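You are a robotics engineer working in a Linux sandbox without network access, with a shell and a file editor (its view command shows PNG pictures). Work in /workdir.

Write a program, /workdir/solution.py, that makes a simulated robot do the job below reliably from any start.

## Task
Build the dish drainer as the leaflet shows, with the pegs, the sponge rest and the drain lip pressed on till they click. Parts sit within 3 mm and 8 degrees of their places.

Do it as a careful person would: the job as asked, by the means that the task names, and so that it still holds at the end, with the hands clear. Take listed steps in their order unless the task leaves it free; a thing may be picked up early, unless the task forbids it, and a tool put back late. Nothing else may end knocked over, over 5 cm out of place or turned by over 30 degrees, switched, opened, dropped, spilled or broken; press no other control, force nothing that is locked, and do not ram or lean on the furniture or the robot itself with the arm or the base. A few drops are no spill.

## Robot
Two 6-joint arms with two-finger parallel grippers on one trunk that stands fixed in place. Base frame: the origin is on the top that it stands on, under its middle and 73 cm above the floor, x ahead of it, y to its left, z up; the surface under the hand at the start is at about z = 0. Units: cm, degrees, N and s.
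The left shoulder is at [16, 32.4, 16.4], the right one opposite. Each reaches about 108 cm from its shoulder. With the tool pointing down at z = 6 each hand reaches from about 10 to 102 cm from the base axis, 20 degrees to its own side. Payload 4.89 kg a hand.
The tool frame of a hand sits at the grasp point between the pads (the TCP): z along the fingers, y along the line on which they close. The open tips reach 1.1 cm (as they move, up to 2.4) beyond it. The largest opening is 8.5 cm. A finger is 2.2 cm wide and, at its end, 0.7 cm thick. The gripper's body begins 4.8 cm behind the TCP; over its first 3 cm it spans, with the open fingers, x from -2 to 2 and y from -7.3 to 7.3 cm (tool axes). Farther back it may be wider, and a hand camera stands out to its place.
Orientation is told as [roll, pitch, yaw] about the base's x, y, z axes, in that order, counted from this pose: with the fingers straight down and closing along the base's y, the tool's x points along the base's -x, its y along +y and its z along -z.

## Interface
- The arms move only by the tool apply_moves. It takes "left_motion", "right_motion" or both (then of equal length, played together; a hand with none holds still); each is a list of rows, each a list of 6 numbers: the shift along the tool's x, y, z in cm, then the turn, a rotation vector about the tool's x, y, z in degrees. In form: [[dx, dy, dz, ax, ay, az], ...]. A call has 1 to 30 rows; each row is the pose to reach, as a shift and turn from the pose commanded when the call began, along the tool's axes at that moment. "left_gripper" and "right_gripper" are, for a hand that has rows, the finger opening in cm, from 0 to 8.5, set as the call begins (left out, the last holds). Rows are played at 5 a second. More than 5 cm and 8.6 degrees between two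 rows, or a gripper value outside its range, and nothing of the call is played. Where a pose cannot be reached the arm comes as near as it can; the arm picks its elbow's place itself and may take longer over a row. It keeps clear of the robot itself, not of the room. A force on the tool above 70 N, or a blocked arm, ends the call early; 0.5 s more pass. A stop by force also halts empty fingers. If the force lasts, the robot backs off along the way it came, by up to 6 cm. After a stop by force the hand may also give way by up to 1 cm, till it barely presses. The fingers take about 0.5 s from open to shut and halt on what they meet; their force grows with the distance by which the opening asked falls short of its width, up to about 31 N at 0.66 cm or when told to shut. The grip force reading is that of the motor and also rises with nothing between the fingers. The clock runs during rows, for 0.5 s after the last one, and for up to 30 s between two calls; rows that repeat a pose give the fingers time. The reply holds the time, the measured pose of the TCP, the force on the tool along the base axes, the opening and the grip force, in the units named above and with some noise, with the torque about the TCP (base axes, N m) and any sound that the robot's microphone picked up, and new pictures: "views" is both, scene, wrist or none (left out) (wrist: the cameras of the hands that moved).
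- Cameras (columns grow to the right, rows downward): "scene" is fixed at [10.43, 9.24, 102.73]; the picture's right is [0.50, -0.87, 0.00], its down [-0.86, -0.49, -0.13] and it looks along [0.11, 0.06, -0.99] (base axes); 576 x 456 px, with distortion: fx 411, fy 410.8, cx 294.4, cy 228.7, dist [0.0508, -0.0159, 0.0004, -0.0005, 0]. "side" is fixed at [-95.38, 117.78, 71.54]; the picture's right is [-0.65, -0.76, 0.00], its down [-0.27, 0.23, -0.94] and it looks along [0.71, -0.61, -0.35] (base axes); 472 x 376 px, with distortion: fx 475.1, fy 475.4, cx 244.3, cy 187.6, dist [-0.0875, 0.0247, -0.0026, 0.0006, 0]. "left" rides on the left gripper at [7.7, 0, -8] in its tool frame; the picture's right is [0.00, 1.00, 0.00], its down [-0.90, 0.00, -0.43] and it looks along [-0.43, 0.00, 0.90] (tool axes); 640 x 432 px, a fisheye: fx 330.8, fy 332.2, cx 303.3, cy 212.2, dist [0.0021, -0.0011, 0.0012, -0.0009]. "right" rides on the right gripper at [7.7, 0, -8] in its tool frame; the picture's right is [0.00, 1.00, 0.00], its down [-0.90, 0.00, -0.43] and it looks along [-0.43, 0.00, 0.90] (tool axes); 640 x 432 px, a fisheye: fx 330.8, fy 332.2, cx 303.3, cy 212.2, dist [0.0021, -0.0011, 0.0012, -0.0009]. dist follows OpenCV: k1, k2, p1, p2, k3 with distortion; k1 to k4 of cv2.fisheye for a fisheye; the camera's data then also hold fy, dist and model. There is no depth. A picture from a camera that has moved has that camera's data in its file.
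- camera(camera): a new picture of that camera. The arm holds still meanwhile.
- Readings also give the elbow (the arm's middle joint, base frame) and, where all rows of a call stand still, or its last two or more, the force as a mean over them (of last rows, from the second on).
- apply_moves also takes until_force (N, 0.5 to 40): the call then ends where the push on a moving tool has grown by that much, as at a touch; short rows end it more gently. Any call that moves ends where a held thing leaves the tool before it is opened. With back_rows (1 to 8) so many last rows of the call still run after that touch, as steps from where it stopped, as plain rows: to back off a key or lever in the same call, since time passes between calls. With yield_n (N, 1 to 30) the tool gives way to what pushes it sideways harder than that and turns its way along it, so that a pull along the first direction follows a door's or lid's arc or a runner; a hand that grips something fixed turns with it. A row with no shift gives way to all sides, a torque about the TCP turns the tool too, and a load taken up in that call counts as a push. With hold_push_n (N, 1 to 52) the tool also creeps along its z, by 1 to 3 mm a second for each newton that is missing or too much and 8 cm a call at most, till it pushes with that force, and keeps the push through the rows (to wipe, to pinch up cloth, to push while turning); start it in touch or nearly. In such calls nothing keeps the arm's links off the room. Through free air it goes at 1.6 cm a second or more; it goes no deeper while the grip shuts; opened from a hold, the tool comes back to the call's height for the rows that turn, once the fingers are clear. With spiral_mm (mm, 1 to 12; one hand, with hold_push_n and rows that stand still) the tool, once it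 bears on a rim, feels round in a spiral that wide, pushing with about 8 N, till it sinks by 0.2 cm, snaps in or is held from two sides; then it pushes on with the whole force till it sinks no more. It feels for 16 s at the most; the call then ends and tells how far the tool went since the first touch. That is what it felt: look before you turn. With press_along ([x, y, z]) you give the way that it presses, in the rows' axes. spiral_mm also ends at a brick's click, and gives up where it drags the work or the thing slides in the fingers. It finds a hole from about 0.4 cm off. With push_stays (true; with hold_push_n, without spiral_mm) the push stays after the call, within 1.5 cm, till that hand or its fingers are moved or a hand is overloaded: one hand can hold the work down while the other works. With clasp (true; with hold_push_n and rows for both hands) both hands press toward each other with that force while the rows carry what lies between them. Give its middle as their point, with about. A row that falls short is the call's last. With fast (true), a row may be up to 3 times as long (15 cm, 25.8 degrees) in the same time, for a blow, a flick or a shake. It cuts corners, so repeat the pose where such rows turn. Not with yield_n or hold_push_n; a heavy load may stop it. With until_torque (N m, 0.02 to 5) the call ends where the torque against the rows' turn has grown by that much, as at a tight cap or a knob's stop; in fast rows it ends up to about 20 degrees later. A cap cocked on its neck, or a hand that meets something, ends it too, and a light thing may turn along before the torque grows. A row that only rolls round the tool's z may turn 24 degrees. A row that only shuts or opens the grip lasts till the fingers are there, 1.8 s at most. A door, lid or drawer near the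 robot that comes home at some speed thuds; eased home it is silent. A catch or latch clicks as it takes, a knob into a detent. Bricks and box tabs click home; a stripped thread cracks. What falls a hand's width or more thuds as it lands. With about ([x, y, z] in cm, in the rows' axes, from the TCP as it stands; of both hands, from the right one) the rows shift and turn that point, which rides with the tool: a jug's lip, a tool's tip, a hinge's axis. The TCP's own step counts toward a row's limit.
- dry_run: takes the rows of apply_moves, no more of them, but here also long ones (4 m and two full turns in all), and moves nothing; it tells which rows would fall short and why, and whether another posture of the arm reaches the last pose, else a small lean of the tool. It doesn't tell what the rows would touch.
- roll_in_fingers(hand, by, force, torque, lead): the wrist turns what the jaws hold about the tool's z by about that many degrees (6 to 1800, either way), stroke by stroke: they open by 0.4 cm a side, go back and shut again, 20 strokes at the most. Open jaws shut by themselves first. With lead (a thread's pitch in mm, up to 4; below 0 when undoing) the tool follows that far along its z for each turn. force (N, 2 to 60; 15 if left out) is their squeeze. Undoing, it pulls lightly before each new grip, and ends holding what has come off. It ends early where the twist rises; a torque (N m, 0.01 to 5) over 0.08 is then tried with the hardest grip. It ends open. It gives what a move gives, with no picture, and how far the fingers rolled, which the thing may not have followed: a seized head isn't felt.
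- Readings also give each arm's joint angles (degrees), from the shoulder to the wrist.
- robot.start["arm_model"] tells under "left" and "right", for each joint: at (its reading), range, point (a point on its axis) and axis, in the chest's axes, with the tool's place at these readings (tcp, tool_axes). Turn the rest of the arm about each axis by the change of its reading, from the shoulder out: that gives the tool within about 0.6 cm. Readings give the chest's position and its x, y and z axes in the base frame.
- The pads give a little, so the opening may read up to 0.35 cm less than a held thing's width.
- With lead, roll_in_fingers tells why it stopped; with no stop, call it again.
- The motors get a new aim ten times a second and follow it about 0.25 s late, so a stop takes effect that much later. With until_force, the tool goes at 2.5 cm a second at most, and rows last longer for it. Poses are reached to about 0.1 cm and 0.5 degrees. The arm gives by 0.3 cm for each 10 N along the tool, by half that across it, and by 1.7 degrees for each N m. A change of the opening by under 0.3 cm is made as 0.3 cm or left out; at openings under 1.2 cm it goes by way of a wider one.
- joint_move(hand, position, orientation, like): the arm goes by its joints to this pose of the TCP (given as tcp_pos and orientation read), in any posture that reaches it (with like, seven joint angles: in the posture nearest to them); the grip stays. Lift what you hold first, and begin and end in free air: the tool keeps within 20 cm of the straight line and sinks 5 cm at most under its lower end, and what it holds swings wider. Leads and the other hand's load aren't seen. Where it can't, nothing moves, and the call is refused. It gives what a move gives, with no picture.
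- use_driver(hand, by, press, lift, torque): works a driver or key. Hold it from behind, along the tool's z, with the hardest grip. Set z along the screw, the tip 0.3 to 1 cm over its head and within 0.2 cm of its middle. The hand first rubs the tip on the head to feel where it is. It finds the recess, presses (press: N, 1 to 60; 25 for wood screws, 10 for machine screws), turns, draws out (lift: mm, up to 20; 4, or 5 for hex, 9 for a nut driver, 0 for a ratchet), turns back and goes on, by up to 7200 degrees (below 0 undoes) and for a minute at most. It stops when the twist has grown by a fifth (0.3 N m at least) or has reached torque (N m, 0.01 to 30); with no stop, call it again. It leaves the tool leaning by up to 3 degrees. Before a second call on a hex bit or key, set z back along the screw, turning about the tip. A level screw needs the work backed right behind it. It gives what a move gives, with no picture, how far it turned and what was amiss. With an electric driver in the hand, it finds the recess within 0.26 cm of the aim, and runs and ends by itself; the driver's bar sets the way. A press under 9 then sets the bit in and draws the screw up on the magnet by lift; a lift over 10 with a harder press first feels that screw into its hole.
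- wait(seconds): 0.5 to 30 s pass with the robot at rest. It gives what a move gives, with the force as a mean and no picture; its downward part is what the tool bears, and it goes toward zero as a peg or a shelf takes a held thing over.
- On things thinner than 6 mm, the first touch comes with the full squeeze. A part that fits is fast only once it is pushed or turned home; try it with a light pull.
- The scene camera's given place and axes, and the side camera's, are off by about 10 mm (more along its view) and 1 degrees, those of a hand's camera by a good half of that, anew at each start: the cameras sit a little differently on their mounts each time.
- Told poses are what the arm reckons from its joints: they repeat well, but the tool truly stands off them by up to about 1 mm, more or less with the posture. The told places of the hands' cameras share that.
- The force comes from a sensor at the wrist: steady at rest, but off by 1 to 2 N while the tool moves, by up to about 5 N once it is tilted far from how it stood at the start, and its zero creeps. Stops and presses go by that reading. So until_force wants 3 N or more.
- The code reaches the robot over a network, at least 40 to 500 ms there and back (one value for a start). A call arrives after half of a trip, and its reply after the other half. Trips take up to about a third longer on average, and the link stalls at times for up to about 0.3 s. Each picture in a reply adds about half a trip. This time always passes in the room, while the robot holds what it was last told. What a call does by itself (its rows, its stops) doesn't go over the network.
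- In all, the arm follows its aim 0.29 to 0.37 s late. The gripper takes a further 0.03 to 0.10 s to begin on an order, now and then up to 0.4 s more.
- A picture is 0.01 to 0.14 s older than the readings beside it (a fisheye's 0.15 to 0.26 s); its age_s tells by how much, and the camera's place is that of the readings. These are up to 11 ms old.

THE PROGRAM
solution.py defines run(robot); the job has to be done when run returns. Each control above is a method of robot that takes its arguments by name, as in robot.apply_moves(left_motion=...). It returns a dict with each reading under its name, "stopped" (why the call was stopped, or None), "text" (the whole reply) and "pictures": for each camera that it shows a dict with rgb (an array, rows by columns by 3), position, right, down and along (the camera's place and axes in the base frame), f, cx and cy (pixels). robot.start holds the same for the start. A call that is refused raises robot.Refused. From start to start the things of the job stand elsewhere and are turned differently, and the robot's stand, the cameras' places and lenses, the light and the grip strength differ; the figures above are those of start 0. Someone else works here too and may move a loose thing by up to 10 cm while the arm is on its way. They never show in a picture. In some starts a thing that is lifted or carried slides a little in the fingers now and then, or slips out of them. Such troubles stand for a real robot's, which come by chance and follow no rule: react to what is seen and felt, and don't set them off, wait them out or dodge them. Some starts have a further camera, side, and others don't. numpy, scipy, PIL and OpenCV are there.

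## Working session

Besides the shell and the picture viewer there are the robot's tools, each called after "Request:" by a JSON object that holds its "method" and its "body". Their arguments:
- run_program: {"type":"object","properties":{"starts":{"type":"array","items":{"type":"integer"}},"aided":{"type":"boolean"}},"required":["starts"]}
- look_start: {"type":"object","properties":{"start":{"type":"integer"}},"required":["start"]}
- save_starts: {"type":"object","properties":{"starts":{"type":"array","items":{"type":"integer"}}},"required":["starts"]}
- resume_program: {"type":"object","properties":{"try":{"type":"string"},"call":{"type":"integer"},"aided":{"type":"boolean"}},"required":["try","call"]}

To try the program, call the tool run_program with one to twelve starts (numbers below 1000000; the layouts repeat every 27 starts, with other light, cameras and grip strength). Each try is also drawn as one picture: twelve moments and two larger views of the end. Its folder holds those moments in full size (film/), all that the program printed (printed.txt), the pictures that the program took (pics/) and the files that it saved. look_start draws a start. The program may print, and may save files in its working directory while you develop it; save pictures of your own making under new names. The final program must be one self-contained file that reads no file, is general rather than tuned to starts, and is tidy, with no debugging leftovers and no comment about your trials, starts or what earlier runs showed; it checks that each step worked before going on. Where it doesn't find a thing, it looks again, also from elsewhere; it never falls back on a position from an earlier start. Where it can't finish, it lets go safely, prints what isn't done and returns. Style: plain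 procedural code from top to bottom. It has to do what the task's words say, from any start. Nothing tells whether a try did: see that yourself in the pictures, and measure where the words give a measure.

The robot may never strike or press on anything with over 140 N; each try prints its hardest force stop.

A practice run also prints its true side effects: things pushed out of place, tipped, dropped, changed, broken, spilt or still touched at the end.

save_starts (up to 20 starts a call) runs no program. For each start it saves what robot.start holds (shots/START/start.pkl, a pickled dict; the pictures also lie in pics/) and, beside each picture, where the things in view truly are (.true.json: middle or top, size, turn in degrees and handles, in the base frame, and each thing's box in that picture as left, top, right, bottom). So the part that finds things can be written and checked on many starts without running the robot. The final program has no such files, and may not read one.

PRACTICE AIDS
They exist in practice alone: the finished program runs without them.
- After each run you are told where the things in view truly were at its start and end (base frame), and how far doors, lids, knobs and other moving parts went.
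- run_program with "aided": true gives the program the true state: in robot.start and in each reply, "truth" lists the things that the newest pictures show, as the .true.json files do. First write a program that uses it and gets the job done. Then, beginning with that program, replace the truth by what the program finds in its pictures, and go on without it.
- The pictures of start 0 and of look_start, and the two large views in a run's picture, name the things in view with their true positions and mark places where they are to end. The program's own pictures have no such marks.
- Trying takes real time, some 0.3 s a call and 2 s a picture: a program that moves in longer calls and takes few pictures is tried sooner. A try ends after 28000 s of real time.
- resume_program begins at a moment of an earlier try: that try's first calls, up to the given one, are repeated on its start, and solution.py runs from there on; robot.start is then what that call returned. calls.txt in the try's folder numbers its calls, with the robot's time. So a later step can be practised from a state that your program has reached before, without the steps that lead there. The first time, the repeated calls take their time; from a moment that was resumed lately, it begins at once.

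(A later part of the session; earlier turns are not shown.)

```bash
cd /workdir && ls && wc -l src/*.py && cat src/a_geom.py src/b_shapes.py
```

```text
an.py
ba.py
ba2.py
cal8.pkl
cal8b.pkl
dev.py
e1.py
e2.py
explib.py
geo.py
lay.py
meas.py
meas2.py
meas3.py
mk.sh
mont.py
mount8.pkl
pics
runs
shots
show.py
solution.py
src
start0
t1.py
t2.py
t3.py
t4.py
tab.py
v
vis0.py
xlib.py
  178 src/a_geom.py
   95 src/b_shapes.py
  133 src/c_fit.py
  149 src/d_arm.py
  132 src/e_robot.py
  107 src/f_find.py
   88 src/g_job.py
  882 total
import cv2
import numpy as np
from scipy.optimize import least_squares
from scipy.spatial.transform import Rotation

X, Y, Z = np.eye(3)
HANDS = ("left", "right")


# ---------------------------------------------------------------- frames

def frame(position=(0, 0, 0), turn=(0, 0, 0)):
    """4x4 frame from a position and a rotation vector in degrees."""
    result = np.eye(4)
    result[:3, :3] = Rotation.from_rotvec(turn, degrees=True).as_matrix()
    result[:3, 3] = position
    return result


def level(x, y, z, yaw=0.0):
    return frame((x, y, z), Z * yaw)


def inverse(pose):
    return np.linalg.inv(pose)


def moved(pose, points):
    return np.asarray(points, float) @ pose[:3, :3].T + pose[:3, 3]


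def as_row(pose):
    return np.r_[pose[:3, 3], Rotation.from_matrix(pose[:3, :3]).as_rotvec(degrees=True)]


def yaw_of(pose):
    return np.degrees(np.arctan2(pose[1, 0], pose[0, 0]))


def tilt_of(pose):
    return np.degrees(np.arccos(np.clip(pose[2, 2], -1, 1)))


def unit(vectors):
    return vectors / (np.linalg.norm(vectors, axis=-1, keepdims=True) + 1e-12)


def wrapped(angle):
    return (angle + 180) % 360 - 180


DOWN = frame(turn=Y * 180)


# ---------------------------------------------------------------- shapes
# An edge is a set of rows: point, tangent, outward normal (zero: seen from all sides), wire radius.

def line(start, end, facing=(0, 0, 0), radius=0.0, step=0.35):
    start, end = np.array(start, float), np.array(end, float)
    count = max(1, round(np.linalg.norm(end - start) / step))
    points = start + np.outer((np.arange(count) + 0.5) / count, end - start)
    return np.c_[points, np.tile(np.r_[unit(end - start), facing, radius], (count, 1))]


def rod(start, end, radius, step=0.35):
    return np.r_[line(start, end, radius=radius, step=step), line(start, end, radius=-radius, step=step)]


def ring(x, y, z, radius, outward=0, count=12):
    angles = (np.arange(count) + 0.5) * 2 * np.pi / count
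    out = np.c_[np.cos(angles), np.sin(angles), np.zeros(count)]
    return np.c_[(x, y, z) + radius * out, np.cross(Z, out), outward * out, np.zeros(count)]


def rim(x, y, z, half_x, half_y, corner=0.15, step=0.35):
    sides = []
    for sign in (1, -1):
        sides.append(line((x - half_x + corner, y + sign * half_y, z), (x + half_x - corner, y + sign * half_y, z), step=step))
        sides.append(line((x + sign * half_x, y - half_y + corner, z), (x + sign * half_x, y + half_y - corner, z), step=step))
    return np.concatenate(sides)


def posts(half_x, half_y, low, high):
    return np.concatenate([line((x, y, low), (x, y, high)) for x in (half_x, -half_x) for y in (half_y, -half_y)])


def box(x, y, half_x, half_y, low, high):
    return np.array([(x - half_x, y - half_y, low), (x + half_x, y + half_y, high)], float)


def shape(edges, solids=()):
    return {"edges": np.concatenate(edges), "solids": list(solids)}


# ---------------------------------------------------------------- cameras

def make_view(picture, tool, mount):
    """A hand camera's picture, with the frames of the tool and the camera."""
    return {"image": cv2.GaussianBlur(picture["rgb"].astype(np.float32), (0, 0), 0.7),
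            "tool": tool, "camera": tool @ mount, "hidden": [], "cache": {},
            "focal": np.array([picture["f"], picture["fy"]]),
            "centre": np.array([picture["cx"], picture["cy"]]), "dist": picture["dist"]}


def project(view, points):
    local = (points - view["camera"][:3, 3]) @ view["camera"][:3, :3]
    off_axis = np.hypot(local[..., 0], local[..., 1]) + 1e-9
    angle = np.arctan2(off_axis, local[..., 2])
    bent = angle * np.polyval(np.r_[view["dist"][3::-1], 1], np.minimum(angle, 1.3) ** 2)
    return local[..., :2] * (bent / off_axis)[..., None] * view["focal"] + view["centre"]


def sample(image, pixels):
    pixels = pixels.astype(np.float32)
    return cv2.remap(image, pixels[..., 0], pixels[..., 1], cv2.INTER_LINEAR)


def in_picture(view, pixels, margin=4):
    height, width = view["image"].shape[:2]
    inside = (pixels > margin).all(-1) & (pixels < (width - margin, height - margin)).all(-1)
    return inside & (np.linalg.norm(pixels - view["centre"], axis=-1) < 345)


def blocked(points, eye, solids):
    """Which points are hidden from the eye by the boxes."""
    result = np.zeros(points.shape[:-1], bool)
    ray = eye - points + 1e-9
    for low, high in solids:
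        a, b = (low + 0.04 - points) / ray, (high - 0.04 - points) / ray
        enter, leave = np.minimum(a, b).max(-1), np.maximum(a, b).min(-1)
        result |= (enter < leave) & (leave > 0) & (enter < 1)
    return result


def unhidden(view, points):
    seen = in_picture(view, project(view, points))
    for pose, solids in view["hidden"]:
        back = inverse(pose)
        seen &= ~blocked(moved(back, points), moved(back, view["camera"][:3, 3]), solids)
    return seen


def outline(view, model, pose):
    """The model's edge points that the view shows, with their pixels and the normals there."""
    edges = model["edges"]
    eye = moved(inverse(pose), view["camera"][:3, 3])
    sight = unit(eye - edges[:, :3])
    across = np.cross(edges[:, 3:6], sight)
    points = edges[:, :3] + edges[:, 9:] * unit(across)
    seen = ((edges[:, 6:9] * sight).sum(1) >= 0) & (np.linalg.norm(across, axis=1) > 0.2)
    seen &= ~blocked(points, eye, model["solids"]) & unhidden(view, moved(pose, points))
    pixels = project(view, moved(pose, points[seen]))
    along = unit(project(view, moved(pose, points[seen] + 0.02 * edges[seen, 3:6])) - pixels)
    return points[seen], pixels, along[:, ::-1] * (1, -1), np.flatnonzero(seen)


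def match_edges(view, model, pose, reach):
    """For each visible model point the nearest clear edge in the picture, within reach pixels."""
    points, pixels, normals, index = outline(view, model, pose)
    if not len(points):
        return points, normals, np.zeros(0), np.zeros(0), index
    steps = np.arange(-reach - 1, reach + 1.01, 0.5)
    grid = pixels[:, None] + normals[:, None] * steps[:, None]
    along = normals[:, None, ::-1] * (1, -1)
    profile = sum(sample(view["image"], grid + side * along) for side in (-1.5, 0, 1.5)) / 3
    slope = np.linalg.norm(profile[:, 2:] - profile[:, :-2], axis=-1) / (profile.mean((1, 2))[:, None] + 25)
    peaks = (slope[:, 1:-1] >= slope[:, :-2]) & (slope[:, 1:-1] >= slope[:, 2:])
    merit = peaks * np.sqrt(slope[:, 1:-1]) * np.exp(-0.6 * (steps[2:-2] / reach) ** 2)
    best, each = merit.argmax(1) + 1, np.arange(len(points))
    before, top, after = (slope[each, best + k] for k in (-1, 0, 1))
    offset = steps[best + 1] + 0.25 * np.clip((before - after) / (before - 2 * top + after - 1e-9), -1, 1)
    weight = np.clip((top - 0.02) / 0.08, 0, 1) * (merit.max(1) > 0)
    return points, normals, (pixels * normals).sum(1) + offset, weight, index


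def misfit(view, matches, pose):
    points, normals, targets = matches[:3]
    return (project(view, moved(pose, points)) * normals).sum(1) - targets


# ---------------------------------------------------------------- the kit
# Each part's frame has its origin under its middle, z up.

HOOP_HOLES = [(u, v) for u in (-13.8, -10.4, -7.0, -3.6) for v in (5.7, -2.7)]
PEG_HOLES = [(u, v) for u in (0.3, 5.8) for v in (4.5, -4.0)]
PACK_ROW = (-5.4, -1.8, 1.8, 5.4)


def base_shape():
    holes = [ring(u, v, 2, 0.31, count=8) for u, v in HOOP_HOLES] + [ring(u, v, 2, 0.61) for u, v in PEG_HOLES]
    return shape(holes + [rim(0, 0, 2, 16, 9, step=1.0), rim(12.2, 4.8, 2.87, 2.88, 2.88, step=1.0)])


def lip_shape():
    edges = [line((-2.3, y, z), (2.3, y, z)) for y, z in ((2.83, 0.85), (0.64, 0.85), (-2.83, 0.3), (2.83, 0), (-2.83, 0))]
    for side in (1, -1):
        edges += [line((side * x, -2.7, z), (side * x, 2.7, z)) for x, z in ((2.7, 1.58), (2.4, 1.58), (2.7, 0))]
        edges.append(ring(side * 1.7, 1.73, 0.85, 0.45, count=16))
    walls = [box(side * 2.55, 0, 0.15, 2.83, 0, 1.58) for side in (1, -1)]
    return shape(edges + [posts(2.7, 2.83, 0.1, 1.5)], walls + [box(0, 1.73, 2.7, 1.1, 0, 0.85), box(0, 0, 2.7, 2.83, 0, 0.3)])


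def rest_shape():
    return shape([rim(0, 0, 2.68, 2.78, 3.68, 0.75), rim(0, 0, 2.68, 2.55, 3.45, 0.6), rim(0, 0, 1.0, 2.78, 3.68, 0.75)],
                 [box(0, 0, 2.78, 3.68, 1.0, 2.68)])


def holder_shape():
    return shape([rim(0, 0, 8.48, 2.77, 2.77), rim(0, 0, 8.48, 2.53, 2.53), rim(0, 0, 0, 2.77, 2.77), posts(2.77, 2.77, 0.2, 8.3)],
                 [box(0, 0, 2.77, 2.77, 0, 8.48)])


def divider_shape():
    corners = [(-2.42, 0), (-2.42, 8.05), (-1.2, 10), (1.2, 10), (2.42, 8.05), (2.42, 0), (-2.42, 0)]
    edges = [line((x, *a), (x, *b)) for x in (0.18, -0.18) for a, b in zip(corners, corners[1:])]
    return shape(edges, [box(0, 0, 0.18, 2.42, 0, 8.05), box(0, 0, 0.18, 1.8, 8, 9), box(0, 0, 0.18, 1.2, 8, 10)])


def hoop_shape():
    bend = [(0, 2.4 + 1.8 * np.cos(a), 6.8 + 1.8 * np.sin(a)) for a in np.linspace(0, np.pi / 2, 5)]
    half = np.array([(0, 4.2, 0)] + bend)
    wire = np.r_[half, half[::-1] * (1, -1, 1)]
    tips = [ring(0, y, 0, 0.28, 1, count=8) for y in (4.2, -4.2)]
    return shape([rod(a, b, 0.28, 0.5) for a, b in zip(wire, wire[1:])] + tips,
                 [box(0, 0, 0.22, 3, 8.38, 8.82)] + [box(0, y, 0.22, 0.22, 0, 7.4) for y in (4.2, -4.2)])


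def peg_shape():
    return shape([rod((0, 0, 0.2), (0, 0, 10), 0.59, 0.5), rod((0, 0, 10.3), (0, 0, 11.4), 0.77, 0.2),
                  ring(0, 0, 10.2, 0.77, 1, 16), ring(0, 0, 11.52, 0.77, -1, 16), ring(0, 0, 0, 0.59, 1)],
                 [box(0, 0, 0.62, 0.62, 10.2, 11.5)])


def joined(members):
    """One shape from (shape, offset) pairs."""
    return shape([model["edges"] + np.r_[offset, np.zeros(7)] for model, offset in members],
                 [solid + offset for model, offset in members for solid in model["solids"]])


def block_shape(y, half_x, half_y, height):
    return shape([rim(0, y, z, half_x, half_y, step=0.6) for z in (0, height)], [box(0, y, half_x, half_y, 0, height)])


def leaflet_shape():
    corners = [(-21, -9.65, 0), (21, -9.65, 0), (21, 5.5, 26.4), (-21, 5.5, 26.4), (-21, -9.65, 0)]
    return shape([line(a, b, step=1.0) for a, b in zip(corners, corners[1:])])


SHAPES = {"base": base_shape(), "lip": lip_shape(), "rest": rest_shape(), "holder": holder_shape(),
          "divider": divider_shape(), "hoop": hoop_shape(), "peg": peg_shape(), "leaflet": leaflet_shape(),
          "pack": block_shape(-6.4, 7.5, 8.35, 3.18), "stand": block_shape(0, 2.5, 3.2, 2.4)}

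# Boxes that a hand has to keep out of.
BULK = {"base": [box(0, 0, 16, 9, 0, 2), box(12.2, 4.8, 3.2, 3.2, 2, 2.9)], "lip": [box(0, 0, 2.7, 2.85, 0, 1.6)],
        "rest": [box(0, 0, 2.8, 3.7, 0, 2.7)], "holder": [box(0, 0, 2.8, 2.8, 0, 8.5)],
        "divider": [box(0, 0, 0.2, 2.45, 0, 10)], "hoop": [box(0, 0, 0.3, 4.5, 0, 8.9)], "peg": [box(0, 0, 0.75, 0.75, 0, 11.8)],
        "pack": SHAPES["pack"]["solids"], "stand": SHAPES["stand"]["solids"],
        "leaflet": [box(0, 0.76 * k + 0.15, 21, 9.5 - 0.76 * k, 0, 2.65 * k + 2.65) for k in range(10)]}


def fingertip(gap):
    """How far the finger tips reach beyond the TCP at this opening."""
    return np.sqrt(5.75 ** 2 - (gap / 2 - 0.55) ** 2) - 3.3


def gripper_solids(gap):
    tip, half = fingertip(gap), gap / 2
    solids = [box(0, 0, 3.8, 4.3, -17, -6.8)]
    for side in (1, -1):
        solids += [box(0, side * (half + 0.4), 1.15, 0.45, tip - 3.8, tip + 0.05),
                   box(0, side * (half + 0.8), 1.2, 0.8, tip - 3.8, tip - 1.7),
                   box(0, side * (half + 1.6), 2.0, 1.65, -9.4, tip - 3.7)]
    return solids
```

```bash
cd /workdir && cat src/c_fit.py src/d_arm.py
```

```text
# ---------------------------------------------------------------- fitting shapes to pictures

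ON_TABLE = np.array([1, 1, 0, 0, 0, 10.0])


def support(views, model, pose):
    """The share of the model's visible edge points that lie on an edge of the picture, and their number."""
    hits = []
    for view in views:
        matches = match_edges(view, model, pose, 2.5)
        hits.append((np.abs(misfit(view, matches, pose)) < 0.9) * np.minimum(1, 2 * matches[3]))
    hits = np.concatenate(hits)
    return hits.sum() / (len(hits) + 10), len(hits)


def refine(views, model, start, slack=ON_TABLE, reaches=(4, 2.5, 2)):
    """Fit the pose; slack is how far it may be off, in cm and degrees along its own axes."""
    def posed(x):
        return start @ frame(x[:3] * slack[:3], x[3:] * slack[3:])

    def residuals(x):
        pose = posed(x)
        return np.concatenate([misfit(v, m, pose) * m[3] for v, m in zip(views, matches)] + [x])

    x = np.zeros(6)
    for reach in reaches:
        matches = [match_edges(view, model, posed(x), reach) for view in views]
        x = least_squares(residuals, x, loss="cauchy", f_scale=reach / 4, max_nfev=20).x
    return posed(x)


def edge_field(view, blur):
    """Direction and clearness of the edges at each pixel, as the cosine and sine of twice their angle."""
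    if blur not in view["cache"]:
        image = view["image"]
        light = cv2.GaussianBlur(image.mean(2), (0, 0), 2)[..., None] + 25
        gx, gy = (cv2.Sobel(image, -1, *axis, scale=0.125) / light for axis in ((1, 0), (0, 1)))
        xx, yy, xy = (gx * gx).sum(2), (gy * gy).sum(2), (gx * gy).sum(2)
        field = np.dstack([xx - yy, 2 * xy]) / (xx + yy + 0.045 ** 2)[..., None]
        view["cache"][blur] = cv2.GaussianBlur(field, (0, 0), blur)
    return view["cache"][blur]


def search(view, model, guess, radius, turns, step, keep=4):
    """Slide and turn the model about the guess; the best places, fitted, as (support, pose)."""
    span = np.arange(-radius, radius + step / 2, step)
    shifts = np.stack(np.meshgrid(span, span), -1).reshape(-1, 2).astype(np.float32)
    blur = np.clip(round(0.5 * step * view["focal"][0] / np.linalg.norm(view["camera"][:3, 3] - guess[:3, 3])), 1, 4)
    field, found = edge_field(view, blur), []
    for turn in turns:
        pose = frame(guess[:3, 3], Z * turn) @ frame(-guess[:3, 3]) @ guess
        points, pixels, normals, _ = outline(view, model, pose)
        if len(points) < 20:
            continue
        every = slice(None, None, 1 + len(points) // 220)
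        points, pixels, (nx, ny) = moved(pose, points[every]), pixels[every], normals[every].T
        rates = np.array([project(view, points + axis) - project(view, points - axis) for axis in (X, Y)], np.float32) / 2
        values = sample(field, pixels.astype(np.float32) + np.tensordot(shifts, rates, 1))
        scores = values.reshape(len(shifts), -1) @ np.c_[nx * nx - ny * ny, 2 * nx * ny].ravel() / (len(points) + 30)
        found.append((scores.max(), frame((*shifts[scores.argmax()], 0)) @ pose))
    chosen = []
    for _, pose in sorted(found, key=lambda item: -item[0]):
        if len(chosen) < keep and all(np.abs(as_row(inverse(other) @ pose) / (1, 1, 1, 8, 8, 8)).max() > 1 for other in chosen):
            chosen.append(pose)
    fitted = [refine([view], model, pose, np.abs(pose[2, :3].round()) @ np.c_[1 - np.eye(3), 10 * np.eye(3)], (2 + 1.5 * blur, 3, 2))
              for pose in chosen]
    return sorted(((support([view], model, pose)[0], pose) for pose in fitted), key=lambda item: -item[0])


def calibrate(views, mount, base):
    """Fit a hand camera's mount and the base's pose together to several views of the base."""
    def residuals(x):
        for view in views:
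            view["camera"] = view["tool"] @ mount @ frame(x[:3], x[3:6])
        pose = base @ level(x[6], x[7], 0, x[8])
        return np.concatenate([misfit(v, m, pose) * m[3] for v, m in zip(views, matches)] + [0.3 * x[:6]])

    x = np.zeros(9)
    poses = [view["base"] for view in views]
    for reach in (3, 3, 2, 2):
        matches = [match_edges(view, SHAPES["base"], pose, reach) for view, pose in zip(views, poses)]
        x = least_squares(residuals, x, loss="soft_l1" if reach > 2 else "cauchy", f_scale=0.5).x
        residuals(x)
        poses = [base @ level(x[6], x[7], 0, x[8])] * len(views)
    return mount @ frame(x[:3], x[3:6]), poses[0]


# ---------------------------------------------------------------- colours

def tints(view):
    """Red and blue against green at each pixel, on a log scale, counted from the table top's."""
    if "tints" not in view["cache"]:
        logs = np.log(cv2.GaussianBlur(view["image"], (0, 0), 0.8) + 6)
        tint = logs[..., [0, 2]] - logs[..., [1]]
        wood = (tint[..., 0] > 0.03) & (tint[..., 1] < -0.15) & (logs[..., 1] > 3.5)
        view["cache"]["tints"] = tint - (np.median(tint[wood], axis=0) if wood.sum() > 500 else (0.2, -0.33))
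    return view["cache"]["tints"]


def coloured(view, colour):
    red, blue = np.moveaxis(tints(view), -1, 0)
    lit = view["image"].max(2) > 40
    return lit & {"orange": (red > 0.17) & (blue < 0.1),
                  "teal": (red < -0.33) & (red + blue < 0.02) & (red + 0.6 * blue < -0.2),
                  "pale": (red > -0.36) & (red < 0) & (blue - red > 0.22)}[colour]


def agreement(view, colour, patches):
    """How much more of that colour lies inside the outlines of these point sets than just around them."""
    inside = np.zeros(view["image"].shape[:2], np.uint8)
    for points in patches:
        pixels = project(view, points)
        if in_picture(view, pixels).mean() > 0.2:
            cv2.fillConvexPoly(inside, cv2.convexHull(pixels.round().astype(np.int32)), 1)
    width = 2 * int(2 + np.sqrt(inside.sum() / len(patches)) / 8) + 1
    around = (cv2.dilate(inside, np.ones((width, width))) > inside)
    mask, lit = coloured(view, colour), view["image"].max(2) > 40
    return mask[inside > 0].sum() / (lit[inside > 0].sum() + 20) - mask[around].sum() / (lit[around].sum() + 1)


def seeds(view, colour, height, size):
    """Places at this height where a patch of about this size has that colour, clearest first."""
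    step = min(size / 4, 1.0)
    grid = np.stack(np.meshgrid(np.arange(-8, 72, step), np.arange(-90, 90, step), [height], indexing="ij"), -1)[:, :, 0]
    mask = sample(coloured(view, colour).astype(np.float32), project(view, grid)) * unhidden(view, grid)
    share = cv2.GaussianBlur(mask, (0, 0), size / step / 3) - cv2.GaussianBlur(mask, (0, 0), size / step * 0.8)
    found = []
    while share.max() > 0.1 and len(found) < 30:
        found.append(grid[np.unravel_index(share.argmax(), share.shape)])
        share[np.linalg.norm(grid - found[-1], axis=-1) < size] = 0
    return found


# ---------------------------------------------------------------- the arms and the room

FEET = {"left": np.array([6, 42, 0.0]), "right": np.array([6, -42, 0.0])}
UPPER_ARM, FOREARM = 42.5, 39.2
MAST = [box(-4, 0, 8.5, 4.5, 0, 14), box(-8, 0, 7, 3, 0, 120)]


def gripper_balls(gap):
    """Balls (x, y, z, radius) in the tool's frame that cover the gripper; the bulky ones include some room to spare."""
    tip, half = fingertip(gap), gap / 2
    balls = [(0, 0, -11, 4.8), (0, 0, -15, 4.8), (5, 0, -10.5, 3), (7.9, 1, -9.3, 3), (7.9, -1, -9.3, 3)]
    for side in (1, -1):
        balls += [(x, side * (half + 0.38), tip - z, 0.38) for x in (-0.75, 0, 0.75) for z in (0.38, 1.1, 1.8)]
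        balls += [(x, side * (half + 0.75), tip - z, 0.8) for x in (-0.5, 0.5) for z in (2.5, 3.5)]
        balls += [(0, side * (half + 1.4), tip - 5.4, 2.1), (0, side * (half / 2 + 3), -6.8, 2.6)]
    return np.array(balls)


def arm_model(hand, tools):
    """For each tool pose: balls that cover the arm, how far it is from its limits (cm), and the last joint's angle."""
    side = 1 if hand == "right" else -1
    shoulder = FEET[hand] + 16.4 * Z
    axis = tools[:, :3, 2]
    wrist = tools[:, :3, 3] - 24.2 * axis
    out = np.linalg.norm((wrist - shoulder)[:, :2], axis=1)
    heading = np.arctan2(*(wrist - shoulder).T[1::-1]) - side * np.arcsin(np.minimum(1, 13.4 / out))
    ahead = np.c_[np.cos(heading), np.sin(heading), 0 * heading]
    leftward = np.cross(Z, ahead)
    inward = side * leftward
    link = unit(np.cross(axis, leftward))
    knuckle = wrist - 10 * link - 13.4 * inward
    span = np.linalg.norm(knuckle - shoulder, axis=1)
    swing = np.arccos(np.clip((span ** 2 + UPPER_ARM ** 2 - FOREARM ** 2) / (2 * span * UPPER_ARM), -1, 1))
    lean = np.arctan2(((knuckle - shoulder) * ahead).sum(1), (knuckle - shoulder)[:, 2]) - swing
    elbow = shoulder + UPPER_ARM * (np.sin(lean)[:, None] * ahead + np.cos(lean)[:, None] * Z)
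    roll = np.degrees(np.arctan2((tools[:, :3, 1] * link).sum(1), (tools[:, :3, 1] * np.cross(link, axis)).sum(1)))
    limbs = [(shoulder - 12 * Z + 0 * elbow, shoulder + 0 * elbow, 6, 3), (shoulder + 5 * inward, shoulder + 15.5 * inward, 6, 3),
             (shoulder + 13.8 * inward, elbow + 13.8 * inward, 5, 8), (elbow + 15 * inward, elbow + 2 * inward, 6, 3),
             (elbow, knuckle, 4.5, 9), (knuckle - inward, knuckle + 13.4 * inward, 4.5, 4),
             (wrist - 12 * link, wrist, 4.5, 4), (wrist - 2 * axis, wrist + 6 * axis, 4.5, 3)]
    centres = np.stack([a + t * (b - a) for a, b, _, count in limbs for t in np.linspace(0, 1, count)], 1)
    radii = np.concatenate([[radius] * count for _, _, radius, count in limbs])
    slack = np.min([span - 16.3, (80.3 - span) / 2, out - 15, (171 - np.abs(roll)) / 5], axis=0)
    return centres, radii, slack, roll


def carried_along(tools, balls):
    return np.einsum("nij,mj->nmi", tools[:, :3, :3], balls[:, :3]) + tools[:, None, :3, 3]


def ball_gaps(centres, radii, others, other_radii):
    distances = np.linalg.norm(centres[:, :, None] - others[:, None], axis=-1)
    return (distances - radii[:, None] - other_radii).min((1, 2))


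def box_gaps(centres, radii, obstacles):
    least = np.full(len(centres), np.inf)
    for pose, solids in obstacles:
        local = moved(inverse(pose), centres)
        for low, high in solids:
            beyond = np.maximum(low - local, local - high)
            distances = np.linalg.norm(np.maximum(beyond, 0), axis=-1) + np.minimum(beyond.max(-1), 0)
            least = np.minimum(least, (distances - radii).min(1))
    return least


def clearance(hand, tools, gap, obstacles, other_tool, load=None):
    """For each tool pose, how much room the arm, its gripper and its load have (cm; below zero: none)."""
    tools = np.array(tools)
    centres, radii, slack, _ = arm_model(hand, tools)
    balls = gripper_balls(gap)
    fingers = carried_along(tools, balls)
    other_centres, other_radii, _, _ = arm_model(other_hand(hand), other_tool[None])
    other_balls = gripper_balls(8.5)
    other_centres = np.concatenate([other_centres, carried_along(other_tool[None], other_balls)], 1)
    whole, whole_radii = np.concatenate([centres, fingers], 1), np.r_[radii, balls[:, 3]]
    room = [slack, box_gaps(whole[:, 3:], whole_radii[3:], obstacles), (fingers[..., 2] - balls[:, 3]).min(1),
            ball_gaps(whole[:, -len(balls) - 3:], whole_radii[-len(balls) - 3:], centres[:, :14], radii[:14]) - 1.5,
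            ball_gaps(whole, whole_radii, other_centres, np.r_[other_radii, other_balls[:, 3]]) - 2.5]
    if load is not None:
        points = carried_along(tools, load)
        room += [box_gaps(points, load[:, 3], obstacles), ball_gaps(points, load[:, 3], centres[:, :14], radii[:14])]
    return np.min(room, axis=0)


def other_hand(hand):
    return HANDS[hand == "left"]


def straight(start, end, step=4.4):
    """Poses from start (left out) to end, each within one row of the last."""
    turn = Rotation.from_matrix(end[:3, :3] @ start[:3, :3].T).as_rotvec(degrees=True)
    shift = end[:3, 3] - start[:3, 3]
    count = int(np.ceil(max(np.linalg.norm(shift) / step, np.linalg.norm(turn) / 7.8, 1)))
    return [turned(frame(shift * t) @ start, turn * t) for t in np.arange(1, count + 1) / count]


def turned(pose, turn):
    """The pose turned where it stands, about the base's axes."""
    return frame(pose[:3, 3], turn) @ frame(-pose[:3, 3]) @ pose


def raised(pose, height):
    return frame(Z * height) @ pose


def crossing(hand, start, end, bow):
    """A way between two poses that keeps the last joint in its range; bow 0 is straight, 1 an arc round the arm's foot."""
    a, b = start[:3, 3] - FEET[hand], end[:3, 3] - FEET[hand]
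    bearings = [np.arctan2(p[1], p[0]) for p in (a, b)]
    rolls = arm_model(hand, np.array([start, end]))[3]
    wanted = np.degrees(bearings[1] - bearings[0]) - (rolls[1] - rolls[0])
    across = [np.degrees(np.arctan2(pose[1, 1], pose[0, 1])) for pose in (start, end)]
    spin = wanted + wrapped(across[1] - across[0] - wanted)
    rest = Rotation.from_matrix(turned(end, -Z * spin)[:3, :3] @ start[:3, :3].T).as_rotvec(degrees=True)
    t = np.linspace(0, 1, 60)
    bearing, out = np.interp(t, (0, 1), bearings), np.interp(t, (0, 1), [np.hypot(*p[:2]) for p in (a, b)])
    points = a + np.outer(t, b - a)
    points[:, :2] += bow * (np.c_[out * np.cos(bearing), out * np.sin(bearing)] - points[:, :2])
    pace = np.linalg.norm(np.diff(points, axis=0), axis=1).max() * 59
    count = int(np.ceil(max(pace / 4.4, (abs(spin) + np.linalg.norm(rest)) / 7.8, 1)))
    way = []
    for share in np.arange(1, count + 1) / count:
        pose = turned(turned(start, rest * share), Z * spin * share)
        pose[:3, 3] = FEET[hand] + [np.interp(share, t, column) for column in points.T]
        way.append(pose)
    return way


def route(hand, start, end, gap, obstacles, other_tool, load=None):
    """The lowest way up, across and down that leaves good room, else the roomiest; with its least room."""
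    def room(poses):
        return clearance(hand, poses, gap, obstacles, other_tool, load).min()

    enough = min(2.0, room([start, end]) - 0.05)
    best = (-np.inf, [])
    for height in max(start[2, 3], end[2, 3]) + np.array([0, 3, 6, 10, 15, 22, 30]):
        first, last = (raised(pose, height - pose[2, 3]) for pose in (start, end))
        for bow in (0, 1, 0.5, 1.6):
            legs = [straight(start, first), crossing(hand, first, last, bow), straight(last, end)]
            way = [pose for leg in legs if len(leg) > 1 or leg is not legs[0] for pose in leg + leg[-1:]]
            smooth = np.abs(np.diff(arm_model(hand, np.array([start] + way))[3])).max() < 90
            least = room(way) if smooth else -np.inf
            if least >= enough:
                return least, way
            best = max(best, (least, way), key=lambda item: item[0])
    return best
```

```bash
cd /workdir && cat src/e_robot.py src/f_find.py src/g_job.py
```

```text
# ---------------------------------------------------------------- moving and looking

class Trouble(Exception):
    """A step did not go as planned."""


def tool_pose(job, hand):
    pose = frame(job["last"][hand + "_tcp_pos"])
    pose[:3, :3] = Rotation.from_euler("xyz", job["last"][hand + "_orientation"], degrees=True).as_matrix()
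    return pose @ DOWN


def gap_of(job, hand):
    return min(max(job["last"][hand + "_finger_gap"], 0), 8.5)


def rows_for(job, hand, poses):
    back = inverse(tool_pose(job, hand))
    return [as_row(back @ pose).tolist() for pose in poses]


def play(job, hand, poses, gap=None, **options):
    """Move through the poses; returns why the robot stopped early, or None."""
    if gap is not None:
        options[hand + "_gripper"] = float(gap)
    for first in range(0, len(poses), 30):
        options[hand + "_motion"] = rows_for(job, hand, poses[first:first + 30])
        job["last"] = job["robot"].apply_moves(**options)
        job["heard"] += str(job["last"].get("heard", ""))
        if job["last"]["stopped"]:
            return job["last"]["stopped"]
    return None


def follow(job, hand, poses, gap=None, **options):
    """Move through the poses and make sure that the last one is reached."""
    stopped = play(job, hand, poses, gap, **options)
    miss = as_row(inverse(poses[-1]) @ tool_pose(job, hand))
    if stopped or np.linalg.norm(miss[:3]) > 1 or np.linalg.norm(miss[3:]) > 3:
        raise Trouble(f"the {hand} hand did not get through: {stopped or 'out of reach'}")


def set_fingers(job, hand, gap):
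    play(job, hand, [tool_pose(job, hand)] * 3, gap)


def in_reach(job, hand, poses):
    """Whether the robot's own dry run passes these poses."""
    try:
        chosen = poses[::-1][::len(poses) // 30 + 1][::-1]
        return "short" not in job["robot"].dry_run(**{hand + "_motion": rows_for(job, hand, chosen)})["text"]
    except job["robot"].Refused:
        return False


def place_of(job, name):
    thing = job["things"][name]
    return place_of(job, thing["on"]) @ thing["pose"] if thing["on"] else thing["pose"]


def kind_of(name):
    return name.split()[0]


def located(job):
    """The things whose places are known."""
    return [name for name, thing in job["things"].items()
            if thing["pose"] is not None and (not thing["on"] or job["things"][thing["on"]]["pose"] is not None)]


def obstacles(job, without=()):
    """The mast, the walls beyond the things, and the things; while the leaflet is not found, all the back of the table."""
    known = located(job)
    room = MAST + [box(job["back"] + 20, 0, 20, 150, 0, 120), box(20, job["side"] - 20, 80, 20, 0, 120)]
    room += [box(60, 0, 17, 60, 0, 28)] * ("leaflet" not in known)
    return [(np.eye(4), room)] + [(place_of(job, name), BULK[kind_of(name)]) for name in known if name not in without]


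def load_balls(name, held):
    """Small balls in the tool's frame along the edges of a held part."""
    edges = SHAPES[kind_of(name)]["edges"]
    points = moved(held, edges[::len(edges) // 50 + 1, :3])
    return np.c_[points, np.full(len(points), 0.4)]


def travel(job, hand, end, gap=None, load=None):
    """Take the hand to a pose along a way that is clear of the things, the room and the robot."""
    width = max(gap or 0, gap_of(job, hand))
    room, way = route(hand, tool_pose(job, hand), end, width, obstacles(job), tool_pose(job, other_hand(hand)), load)
    start_room = clearance(hand, [tool_pose(job, hand)], width, obstacles(job), tool_pose(job, other_hand(hand)), load)[0]
    if room < min(0, start_room - 0.1):
        raise Trouble(f"no clear way for the {hand} hand")
    follow(job, hand, way, gap)


def try_travel(job, hand, ends, gap=None):
    """Go to the first of these poses that can be reached; tells whether there was one."""
    room = clearance(hand, ends, gap or gap_of(job, hand), obstacles(job), tool_pose(job, other_hand(hand)))
    for end in [end for end, free in zip(ends, room) if free > 1][:4]:
        try:
            travel(job, hand, end, gap)
            return True
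        except Trouble:
            continue
    return False


def parking_poses(hand):
    side = 1 if hand == "right" else -1
    return [level(*FEET[hand], -side * turn) @ level(20, side * 13.4, 56) @ DOWN for turn in (20, 0, -25, -55, 45)]


def park(job, hand):
    here = tool_pose(job, hand)
    if np.linalg.norm(here[:3, 3] - parking_poses(hand)[0][:3, 3]) > 2:
        try_travel(job, hand, parking_poses(hand))


def look(job, hand):
    play(job, hand, [tool_pose(job, hand)], views="wrist")
    view = make_view(job["last"]["pictures"][hand], tool_pose(job, hand), job["mounts"][hand])
    view["hand"], view["hidden"] = hand, [(view["tool"], gripper_solids(gap_of(job, hand)))]
    return view


def aimed(job, hand, point, distance, roll, pitch):
    """The tool pose from which the camera looks at the point; roll counts from the direction out from the arm's foot."""
    offset = point - FEET[hand]
    pose = frame(turn=Z * (np.degrees(np.arctan2(offset[1], offset[0])) + roll)) @ frame(turn=Y * pitch) @ DOWN
    return frame(point - moved(pose @ job["mounts"][hand], Z * distance)) @ pose


# ---------------------------------------------------------------- finding things

# Colour, its height and size; then how far to slide from there, in what steps, how far to turn, in what steps.
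SIGNS = {"base": ("pale", 2, 16, 8, 0.5, 360, 3),
         "pack": ("teal", 11.4, 1.8, 6, 0.4, 360, 5), "stand": ("pale", 7, 4, 2.5, 0.3, 180, 8),
         "holder": ("teal", 5.5, 6, 3, 0.3, 90, 6), "lip": ("orange", 0.8, 5, 1.5, 0.25, 360, 8),
         "rest": ("pale", 2.2, 5.5, 2, 0.25, 180, 6)}
FIXTURES = [box(*FEET[hand][:2], 6.5, 6.5, 0, 22) for hand in HANDS] + [box(-2, 0, 6, 4.5, 0, 12)]


def riders(job, name):
    return [other for other, thing in job["things"].items() if thing["on"] == name]


def ensemble(job, name):
    """The shape of a thing with what stands on it, and its coloured patches."""
    members = [(kind_of(name), np.zeros(3))] + [(kind_of(n), job["things"][n]["pose"][:3, 3]) for n in riders(job, name)]
    model = joined([(SHAPES[kind], offset) for kind, offset in members])
    carrier, above = {"pack": ("peg", 10.1), "stand": ("divider", 2)}.get(name, (kind_of(name), -1))
    points = SHAPES[carrier]["edges"][:, :3]
    patches = [points[points[:, 2] > above] + offset for kind, offset in members if kind == carrier]
    return (dict(model, edges=SHAPES["base"]["edges"]) if name == "base" else model), patches


def veiled(job, view, name):
    """The view, knowing that the robot and the other things hide some of it."""
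    others = [other for other in located(job) if name not in (other, job["things"][other]["on"])]
    return dict(view, hidden=view["hidden"] + [(np.eye(4), FIXTURES)]
                + [(place_of(job, other), SHAPES[kind_of(other)]["solids"]) for other in others])


def find(job, name, views):
    """The best match for a thing anywhere in the views, as (merit, pose)."""
    colour, height, size, radius, step, symmetry, turn = SIGNS[name]
    model, patches = ensemble(job, name)
    best = (0, None)
    for view in views:
        for seed in seeds(view, colour, height, size)[:3 if size > 10 else 8]:
            for fit, pose in search(view, model, level(*seed[:2], 0), radius, np.arange(0, symmetry, turn), step, keep=2):
                merit = fit * agreement(view, colour, [moved(pose, patch) for patch in patches])
                best = max(best, (merit, pose), key=lambda item: item[0])
    return best


def find_leaflet(views):
    """The leaflet stands at the back and faces the robot."""
    found = [match for view in views for y in (-36, -12, 12, 36)
             for match in search(view, SHAPES["leaflet"], level(58, y, 0, -90), 12, np.arange(-30, 31, 2), 0.5, keep=2)]
    return max(found + [(0, None)], key=lambda item: item[0])


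def survey_poses(hand, again):
    """High tool poses from which the hand's camera sees the table; other ones for a second look."""
    side = -1 if hand == "right" else 1
    spots = ([(37, 15, 50, 0, 28), (36, 5, 48, 0, -25), (37, 42, 50, 0, 28)],
             [(42, 30, 44, 60, 15), (40, 0, 44, -60, 10), (30, 25, 44, 0, -15), (50, 40, 44, -50, 20), (28, 10, 44, 0, 28)])
    return [level(x, side * y, z, side * yaw) @ frame(turn=Y * pitch) @ DOWN for x, y, z, yaw, pitch in spots[again]]


def survey(job, names):
    """Look over the table till these things are found; returns the views."""
    views, merits = [], {}
    for again in (0, 1):
        for hand in HANDS[::-1]:
            park(job, other_hand(hand))
            fresh = [look(job, hand) for pose in survey_poses(hand, again) if try_travel(job, hand, [pose], 8.5)]
            views += fresh
            for name in names:
                seen = [veiled(job, view, name) for view in fresh]
                merit, pose = find_leaflet(seen) if name == "leaflet" else find(job, name, seen)
                if merit > merits.get(name, 0.3):
                    merits[name], job["things"][name]["pose"] = merit, pose
            if len(merits) == len(names) and min(merits.values()) > 0.45:
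                return views
        if len(merits) == len(names):
            return views
    raise Trouble("cannot find the " + ", the ".join(name for name in names if name not in merits))


def calibrate_camera(job, hand):
    """Look at the base from several sides to learn how the hand's camera really sits."""
    park(job, other_hand(hand))
    base, views = place_of(job, "base"), []
    middle = moved(base, (-2, 0, 2))
    for roll, pitch, distance in ((-90, 10, 28), (-20, 25, 36), (40, 0, 27), (110, 10, 29)):
        ends = [aimed(job, hand, middle, distance + more, roll + turn, pitch + lean)
                for more in (0, 5, 12) for lean in (0, -15, 15) for turn in (0, 20, -20)]
        if try_travel(job, hand, ends, 8.5):
            view = veiled(job, look(job, hand), "base")
            fit, view["base"] = search(view, SHAPES["base"], base, 2, np.arange(-3, 4), 0.25, keep=1)[0]
            views += [view] * int(fit > 0.45)
    if len(views) < 3:
        raise Trouble("the base is not where it was")
    job["mounts"][hand], job["things"]["base"]["pose"] = calibrate(views, job["mounts"][hand], views[0]["base"])
    job["calibrated"].add(hand)


def locate(job, name, view, reach=1.5):
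    """Fit a thing near where it was last seen; tells whether it is there."""
    view, (model, _) = veiled(job, view, name), ensemble(job, name)
    found = search(view, model, place_of(job, name), reach, np.arange(-8, 9, 2), 0.15, keep=2)
    if found and found[0][0] > 0.5:
        job["things"][name]["pose"] = found[0][1]
        return True
    return False


# ---------------------------------------------------------------- planning a step

# Each grip: the closing direction about the part's z, the point between the pads, the part's width there.
GRIPS = {"lip": [(0, (0, 1.5, 1.3), 5.4)],
         "rest": [(0, (0, 0, 1.9), 5.6), (90, (0, 0, 1.9), 7.4)],
         "holder": [(0, (0, 0, 7.2), 5.6), (90, (0, 0, 7.2), 5.6)],
         "divider": [(0, (0, 0, 9.3), 0.4)],
         "hoop": [(0, (0, 0, 8.6), 0.6)],
         "peg": [(turn, (0, 0, 10.8), 1.6) for turn in (90, 60, 120)]}
# Grips that only serve to shift a part to a better spot.
SHIFTING_GRIPS = {"lip": [(90, (x, 0, 1.3), 5.7) for x in (2.3, -2.3)] + [(0, (x, -1, 1.5), 0.3) for x in (2.55, -2.55)],
                  "rest": [(0, (x, 0, 2.6), 0.25) for x in (2.67, -2.67)] + [(90, (0, y, 2.6), 0.25) for y in (3.57, -3.57)],
                  "holder": []}
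# Each seat: how far the part goes in from first touch, the force that presses it home, the turns that leave it alike.
FITS = {"lip": (0.85, 28, (0,)), "rest": (0.85, 28, (0, 180)), "holder": (0.87, 6, (0, 180)),
        "divider": (8.2, 6, (0, 180)), "hoop": (1.5, 6, (0, 180)), "peg": (1.5, 28, range(0, 360, 30))}
SEATS = {"lip": [(-8.7, -9.13, 2)], "rest": [(12.3, -4.5, 2)], "holder": [(12.2, 4.8, 2)], "divider": [(12.2, 4.8, 2.3)],
         "hoop": [(u, 1.5, 0.5) for u, _ in HOOP_HOLES[::2]], "peg": [(u, v, 0.5) for u, v in PEG_HOLES]}
HOVER = 6


def grips(choices, most_lean):
    """The ways to hold a part: the tool's pose in the part's frame, its lean, and the openings."""
    result = []
    for lean in sorted(range(-most_lean, most_lean + 1, 10), key=abs):
        low = 0.4 + 0.9 * np.cos(np.radians(lean)) + 1.1 * abs(np.sin(np.radians(lean)))
        for turn, (x, y, z), width in choices:
            for flip in (90, -90):
                pose = level(x, y, z + max(0, low - 1.3) * (z < 3), turn + flip) @ frame(turn=Y * lean) @ DOWN
                result.append({"pose": pose @ frame(Z * (0.9 - fingertip(width))), "lean": abs(lean),
                               "width": width, "open": min(width + 1.5, 8.5)})
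    return result


def room_for(job, hand, tools, gap, name, parked):
    """The least room on the way down to each of these tool poses."""
    stack = [raised(tool, height) for tool in tools for height in (0, 2, 4, HOVER, HOVER + 4)]
    return clearance(hand, stack, gap, obstacles(job, [name]), parked).reshape(len(tools), -1).min(1)


def plans(job, name, source, targets, choices):
    """The ways to take a part from the source pose to one of the target poses, best first."""
    for parking in range(5):
        found = []
        for hand in HANDS:
            parked = parking_poses(other_hand(hand))[parking]
            if clearance(other_hand(hand), [parked], 8.5, obstacles(job), parking_poses(hand)[0])[0] < 0.5:
                continue
            for grip in choices:
                pick, places = source @ grip["pose"], [target @ grip["pose"] for target in targets]
                room = room_for(job, hand, [pick], grip["open"], name, parked)[0]
                if room < 0.05:
                    continue
                rooms = np.minimum(room, room_for(job, hand, places, grip["open"], name, parked))
                rolls = arm_model(hand, np.array([pick] + places))[3]
                reach = np.linalg.norm(np.array([pick] + places)[:, :3, 3] - FEET[hand], axis=1)
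                costs = (grip["lean"] / 10 + grip["width"] / 2 + np.maximum(np.maximum(reach[0], reach[1:]) - 60, 0) / 15
                         + (abs(rolls[0]) + np.abs(rolls[1:]) + np.abs(rolls[1:] - rolls[0])) / 350 + 0.3 / (np.abs(rooms) + 0.1))
                found += [dict(grip, hand=hand, parked=parked, target=target, cost=cost)
                          for target, cost, free in zip(targets, costs, rooms) if free >= 0.05]
        if found:
            return sorted(found, key=lambda plan: plan["cost"])
    return []


def seat_poses(job, name, seat):
    return [place_of(job, "base") @ level(*seat, turn) for turn in FITS[kind_of(name)][2]]


def shifting_plans(job, name, seat):
    """The ways to set a part down on a free spot from which it can be taken to its seat with an upright hand."""
    source = place_of(job, name)
    spots = np.array([(x, y, 0) for x in range(18, 56, 4) for y in range(-50, 50, 4)], float)
    free = box_gaps(spots[:, None] + Z, np.zeros(1), obstacles(job, [name]))
    far = np.min([np.linalg.norm(spots - foot, axis=1) for foot in FEET.values()], axis=0)
    usable = (free > 6) & (far > 28) & (spots[:, 1] < place_of(job, "pack")[1, 3])
    costs = np.linalg.norm(spots - source[:3, 3], axis=1) - 4 * np.minimum(free, 10)
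    for spot in spots[usable][np.argsort(costs[usable])][:8]:
        targets = [level(*spot, yaw_of(source) + turn) for turn in range(0, 360, 45)]
        found = plans(job, name, source, targets, grips(GRIPS[name] + SHIFTING_GRIPS[name], 40))
        onward = [target for target in targets if any(plan["target"] is target for plan in found[:12])
                  and plans(job, name, target, seat_poses(job, name, seat), grips(GRIPS[name], 20))]
        found = [plan for plan in found if any(plan["target"] is target for target in onward)]
        if found:
            return found
    return []
```

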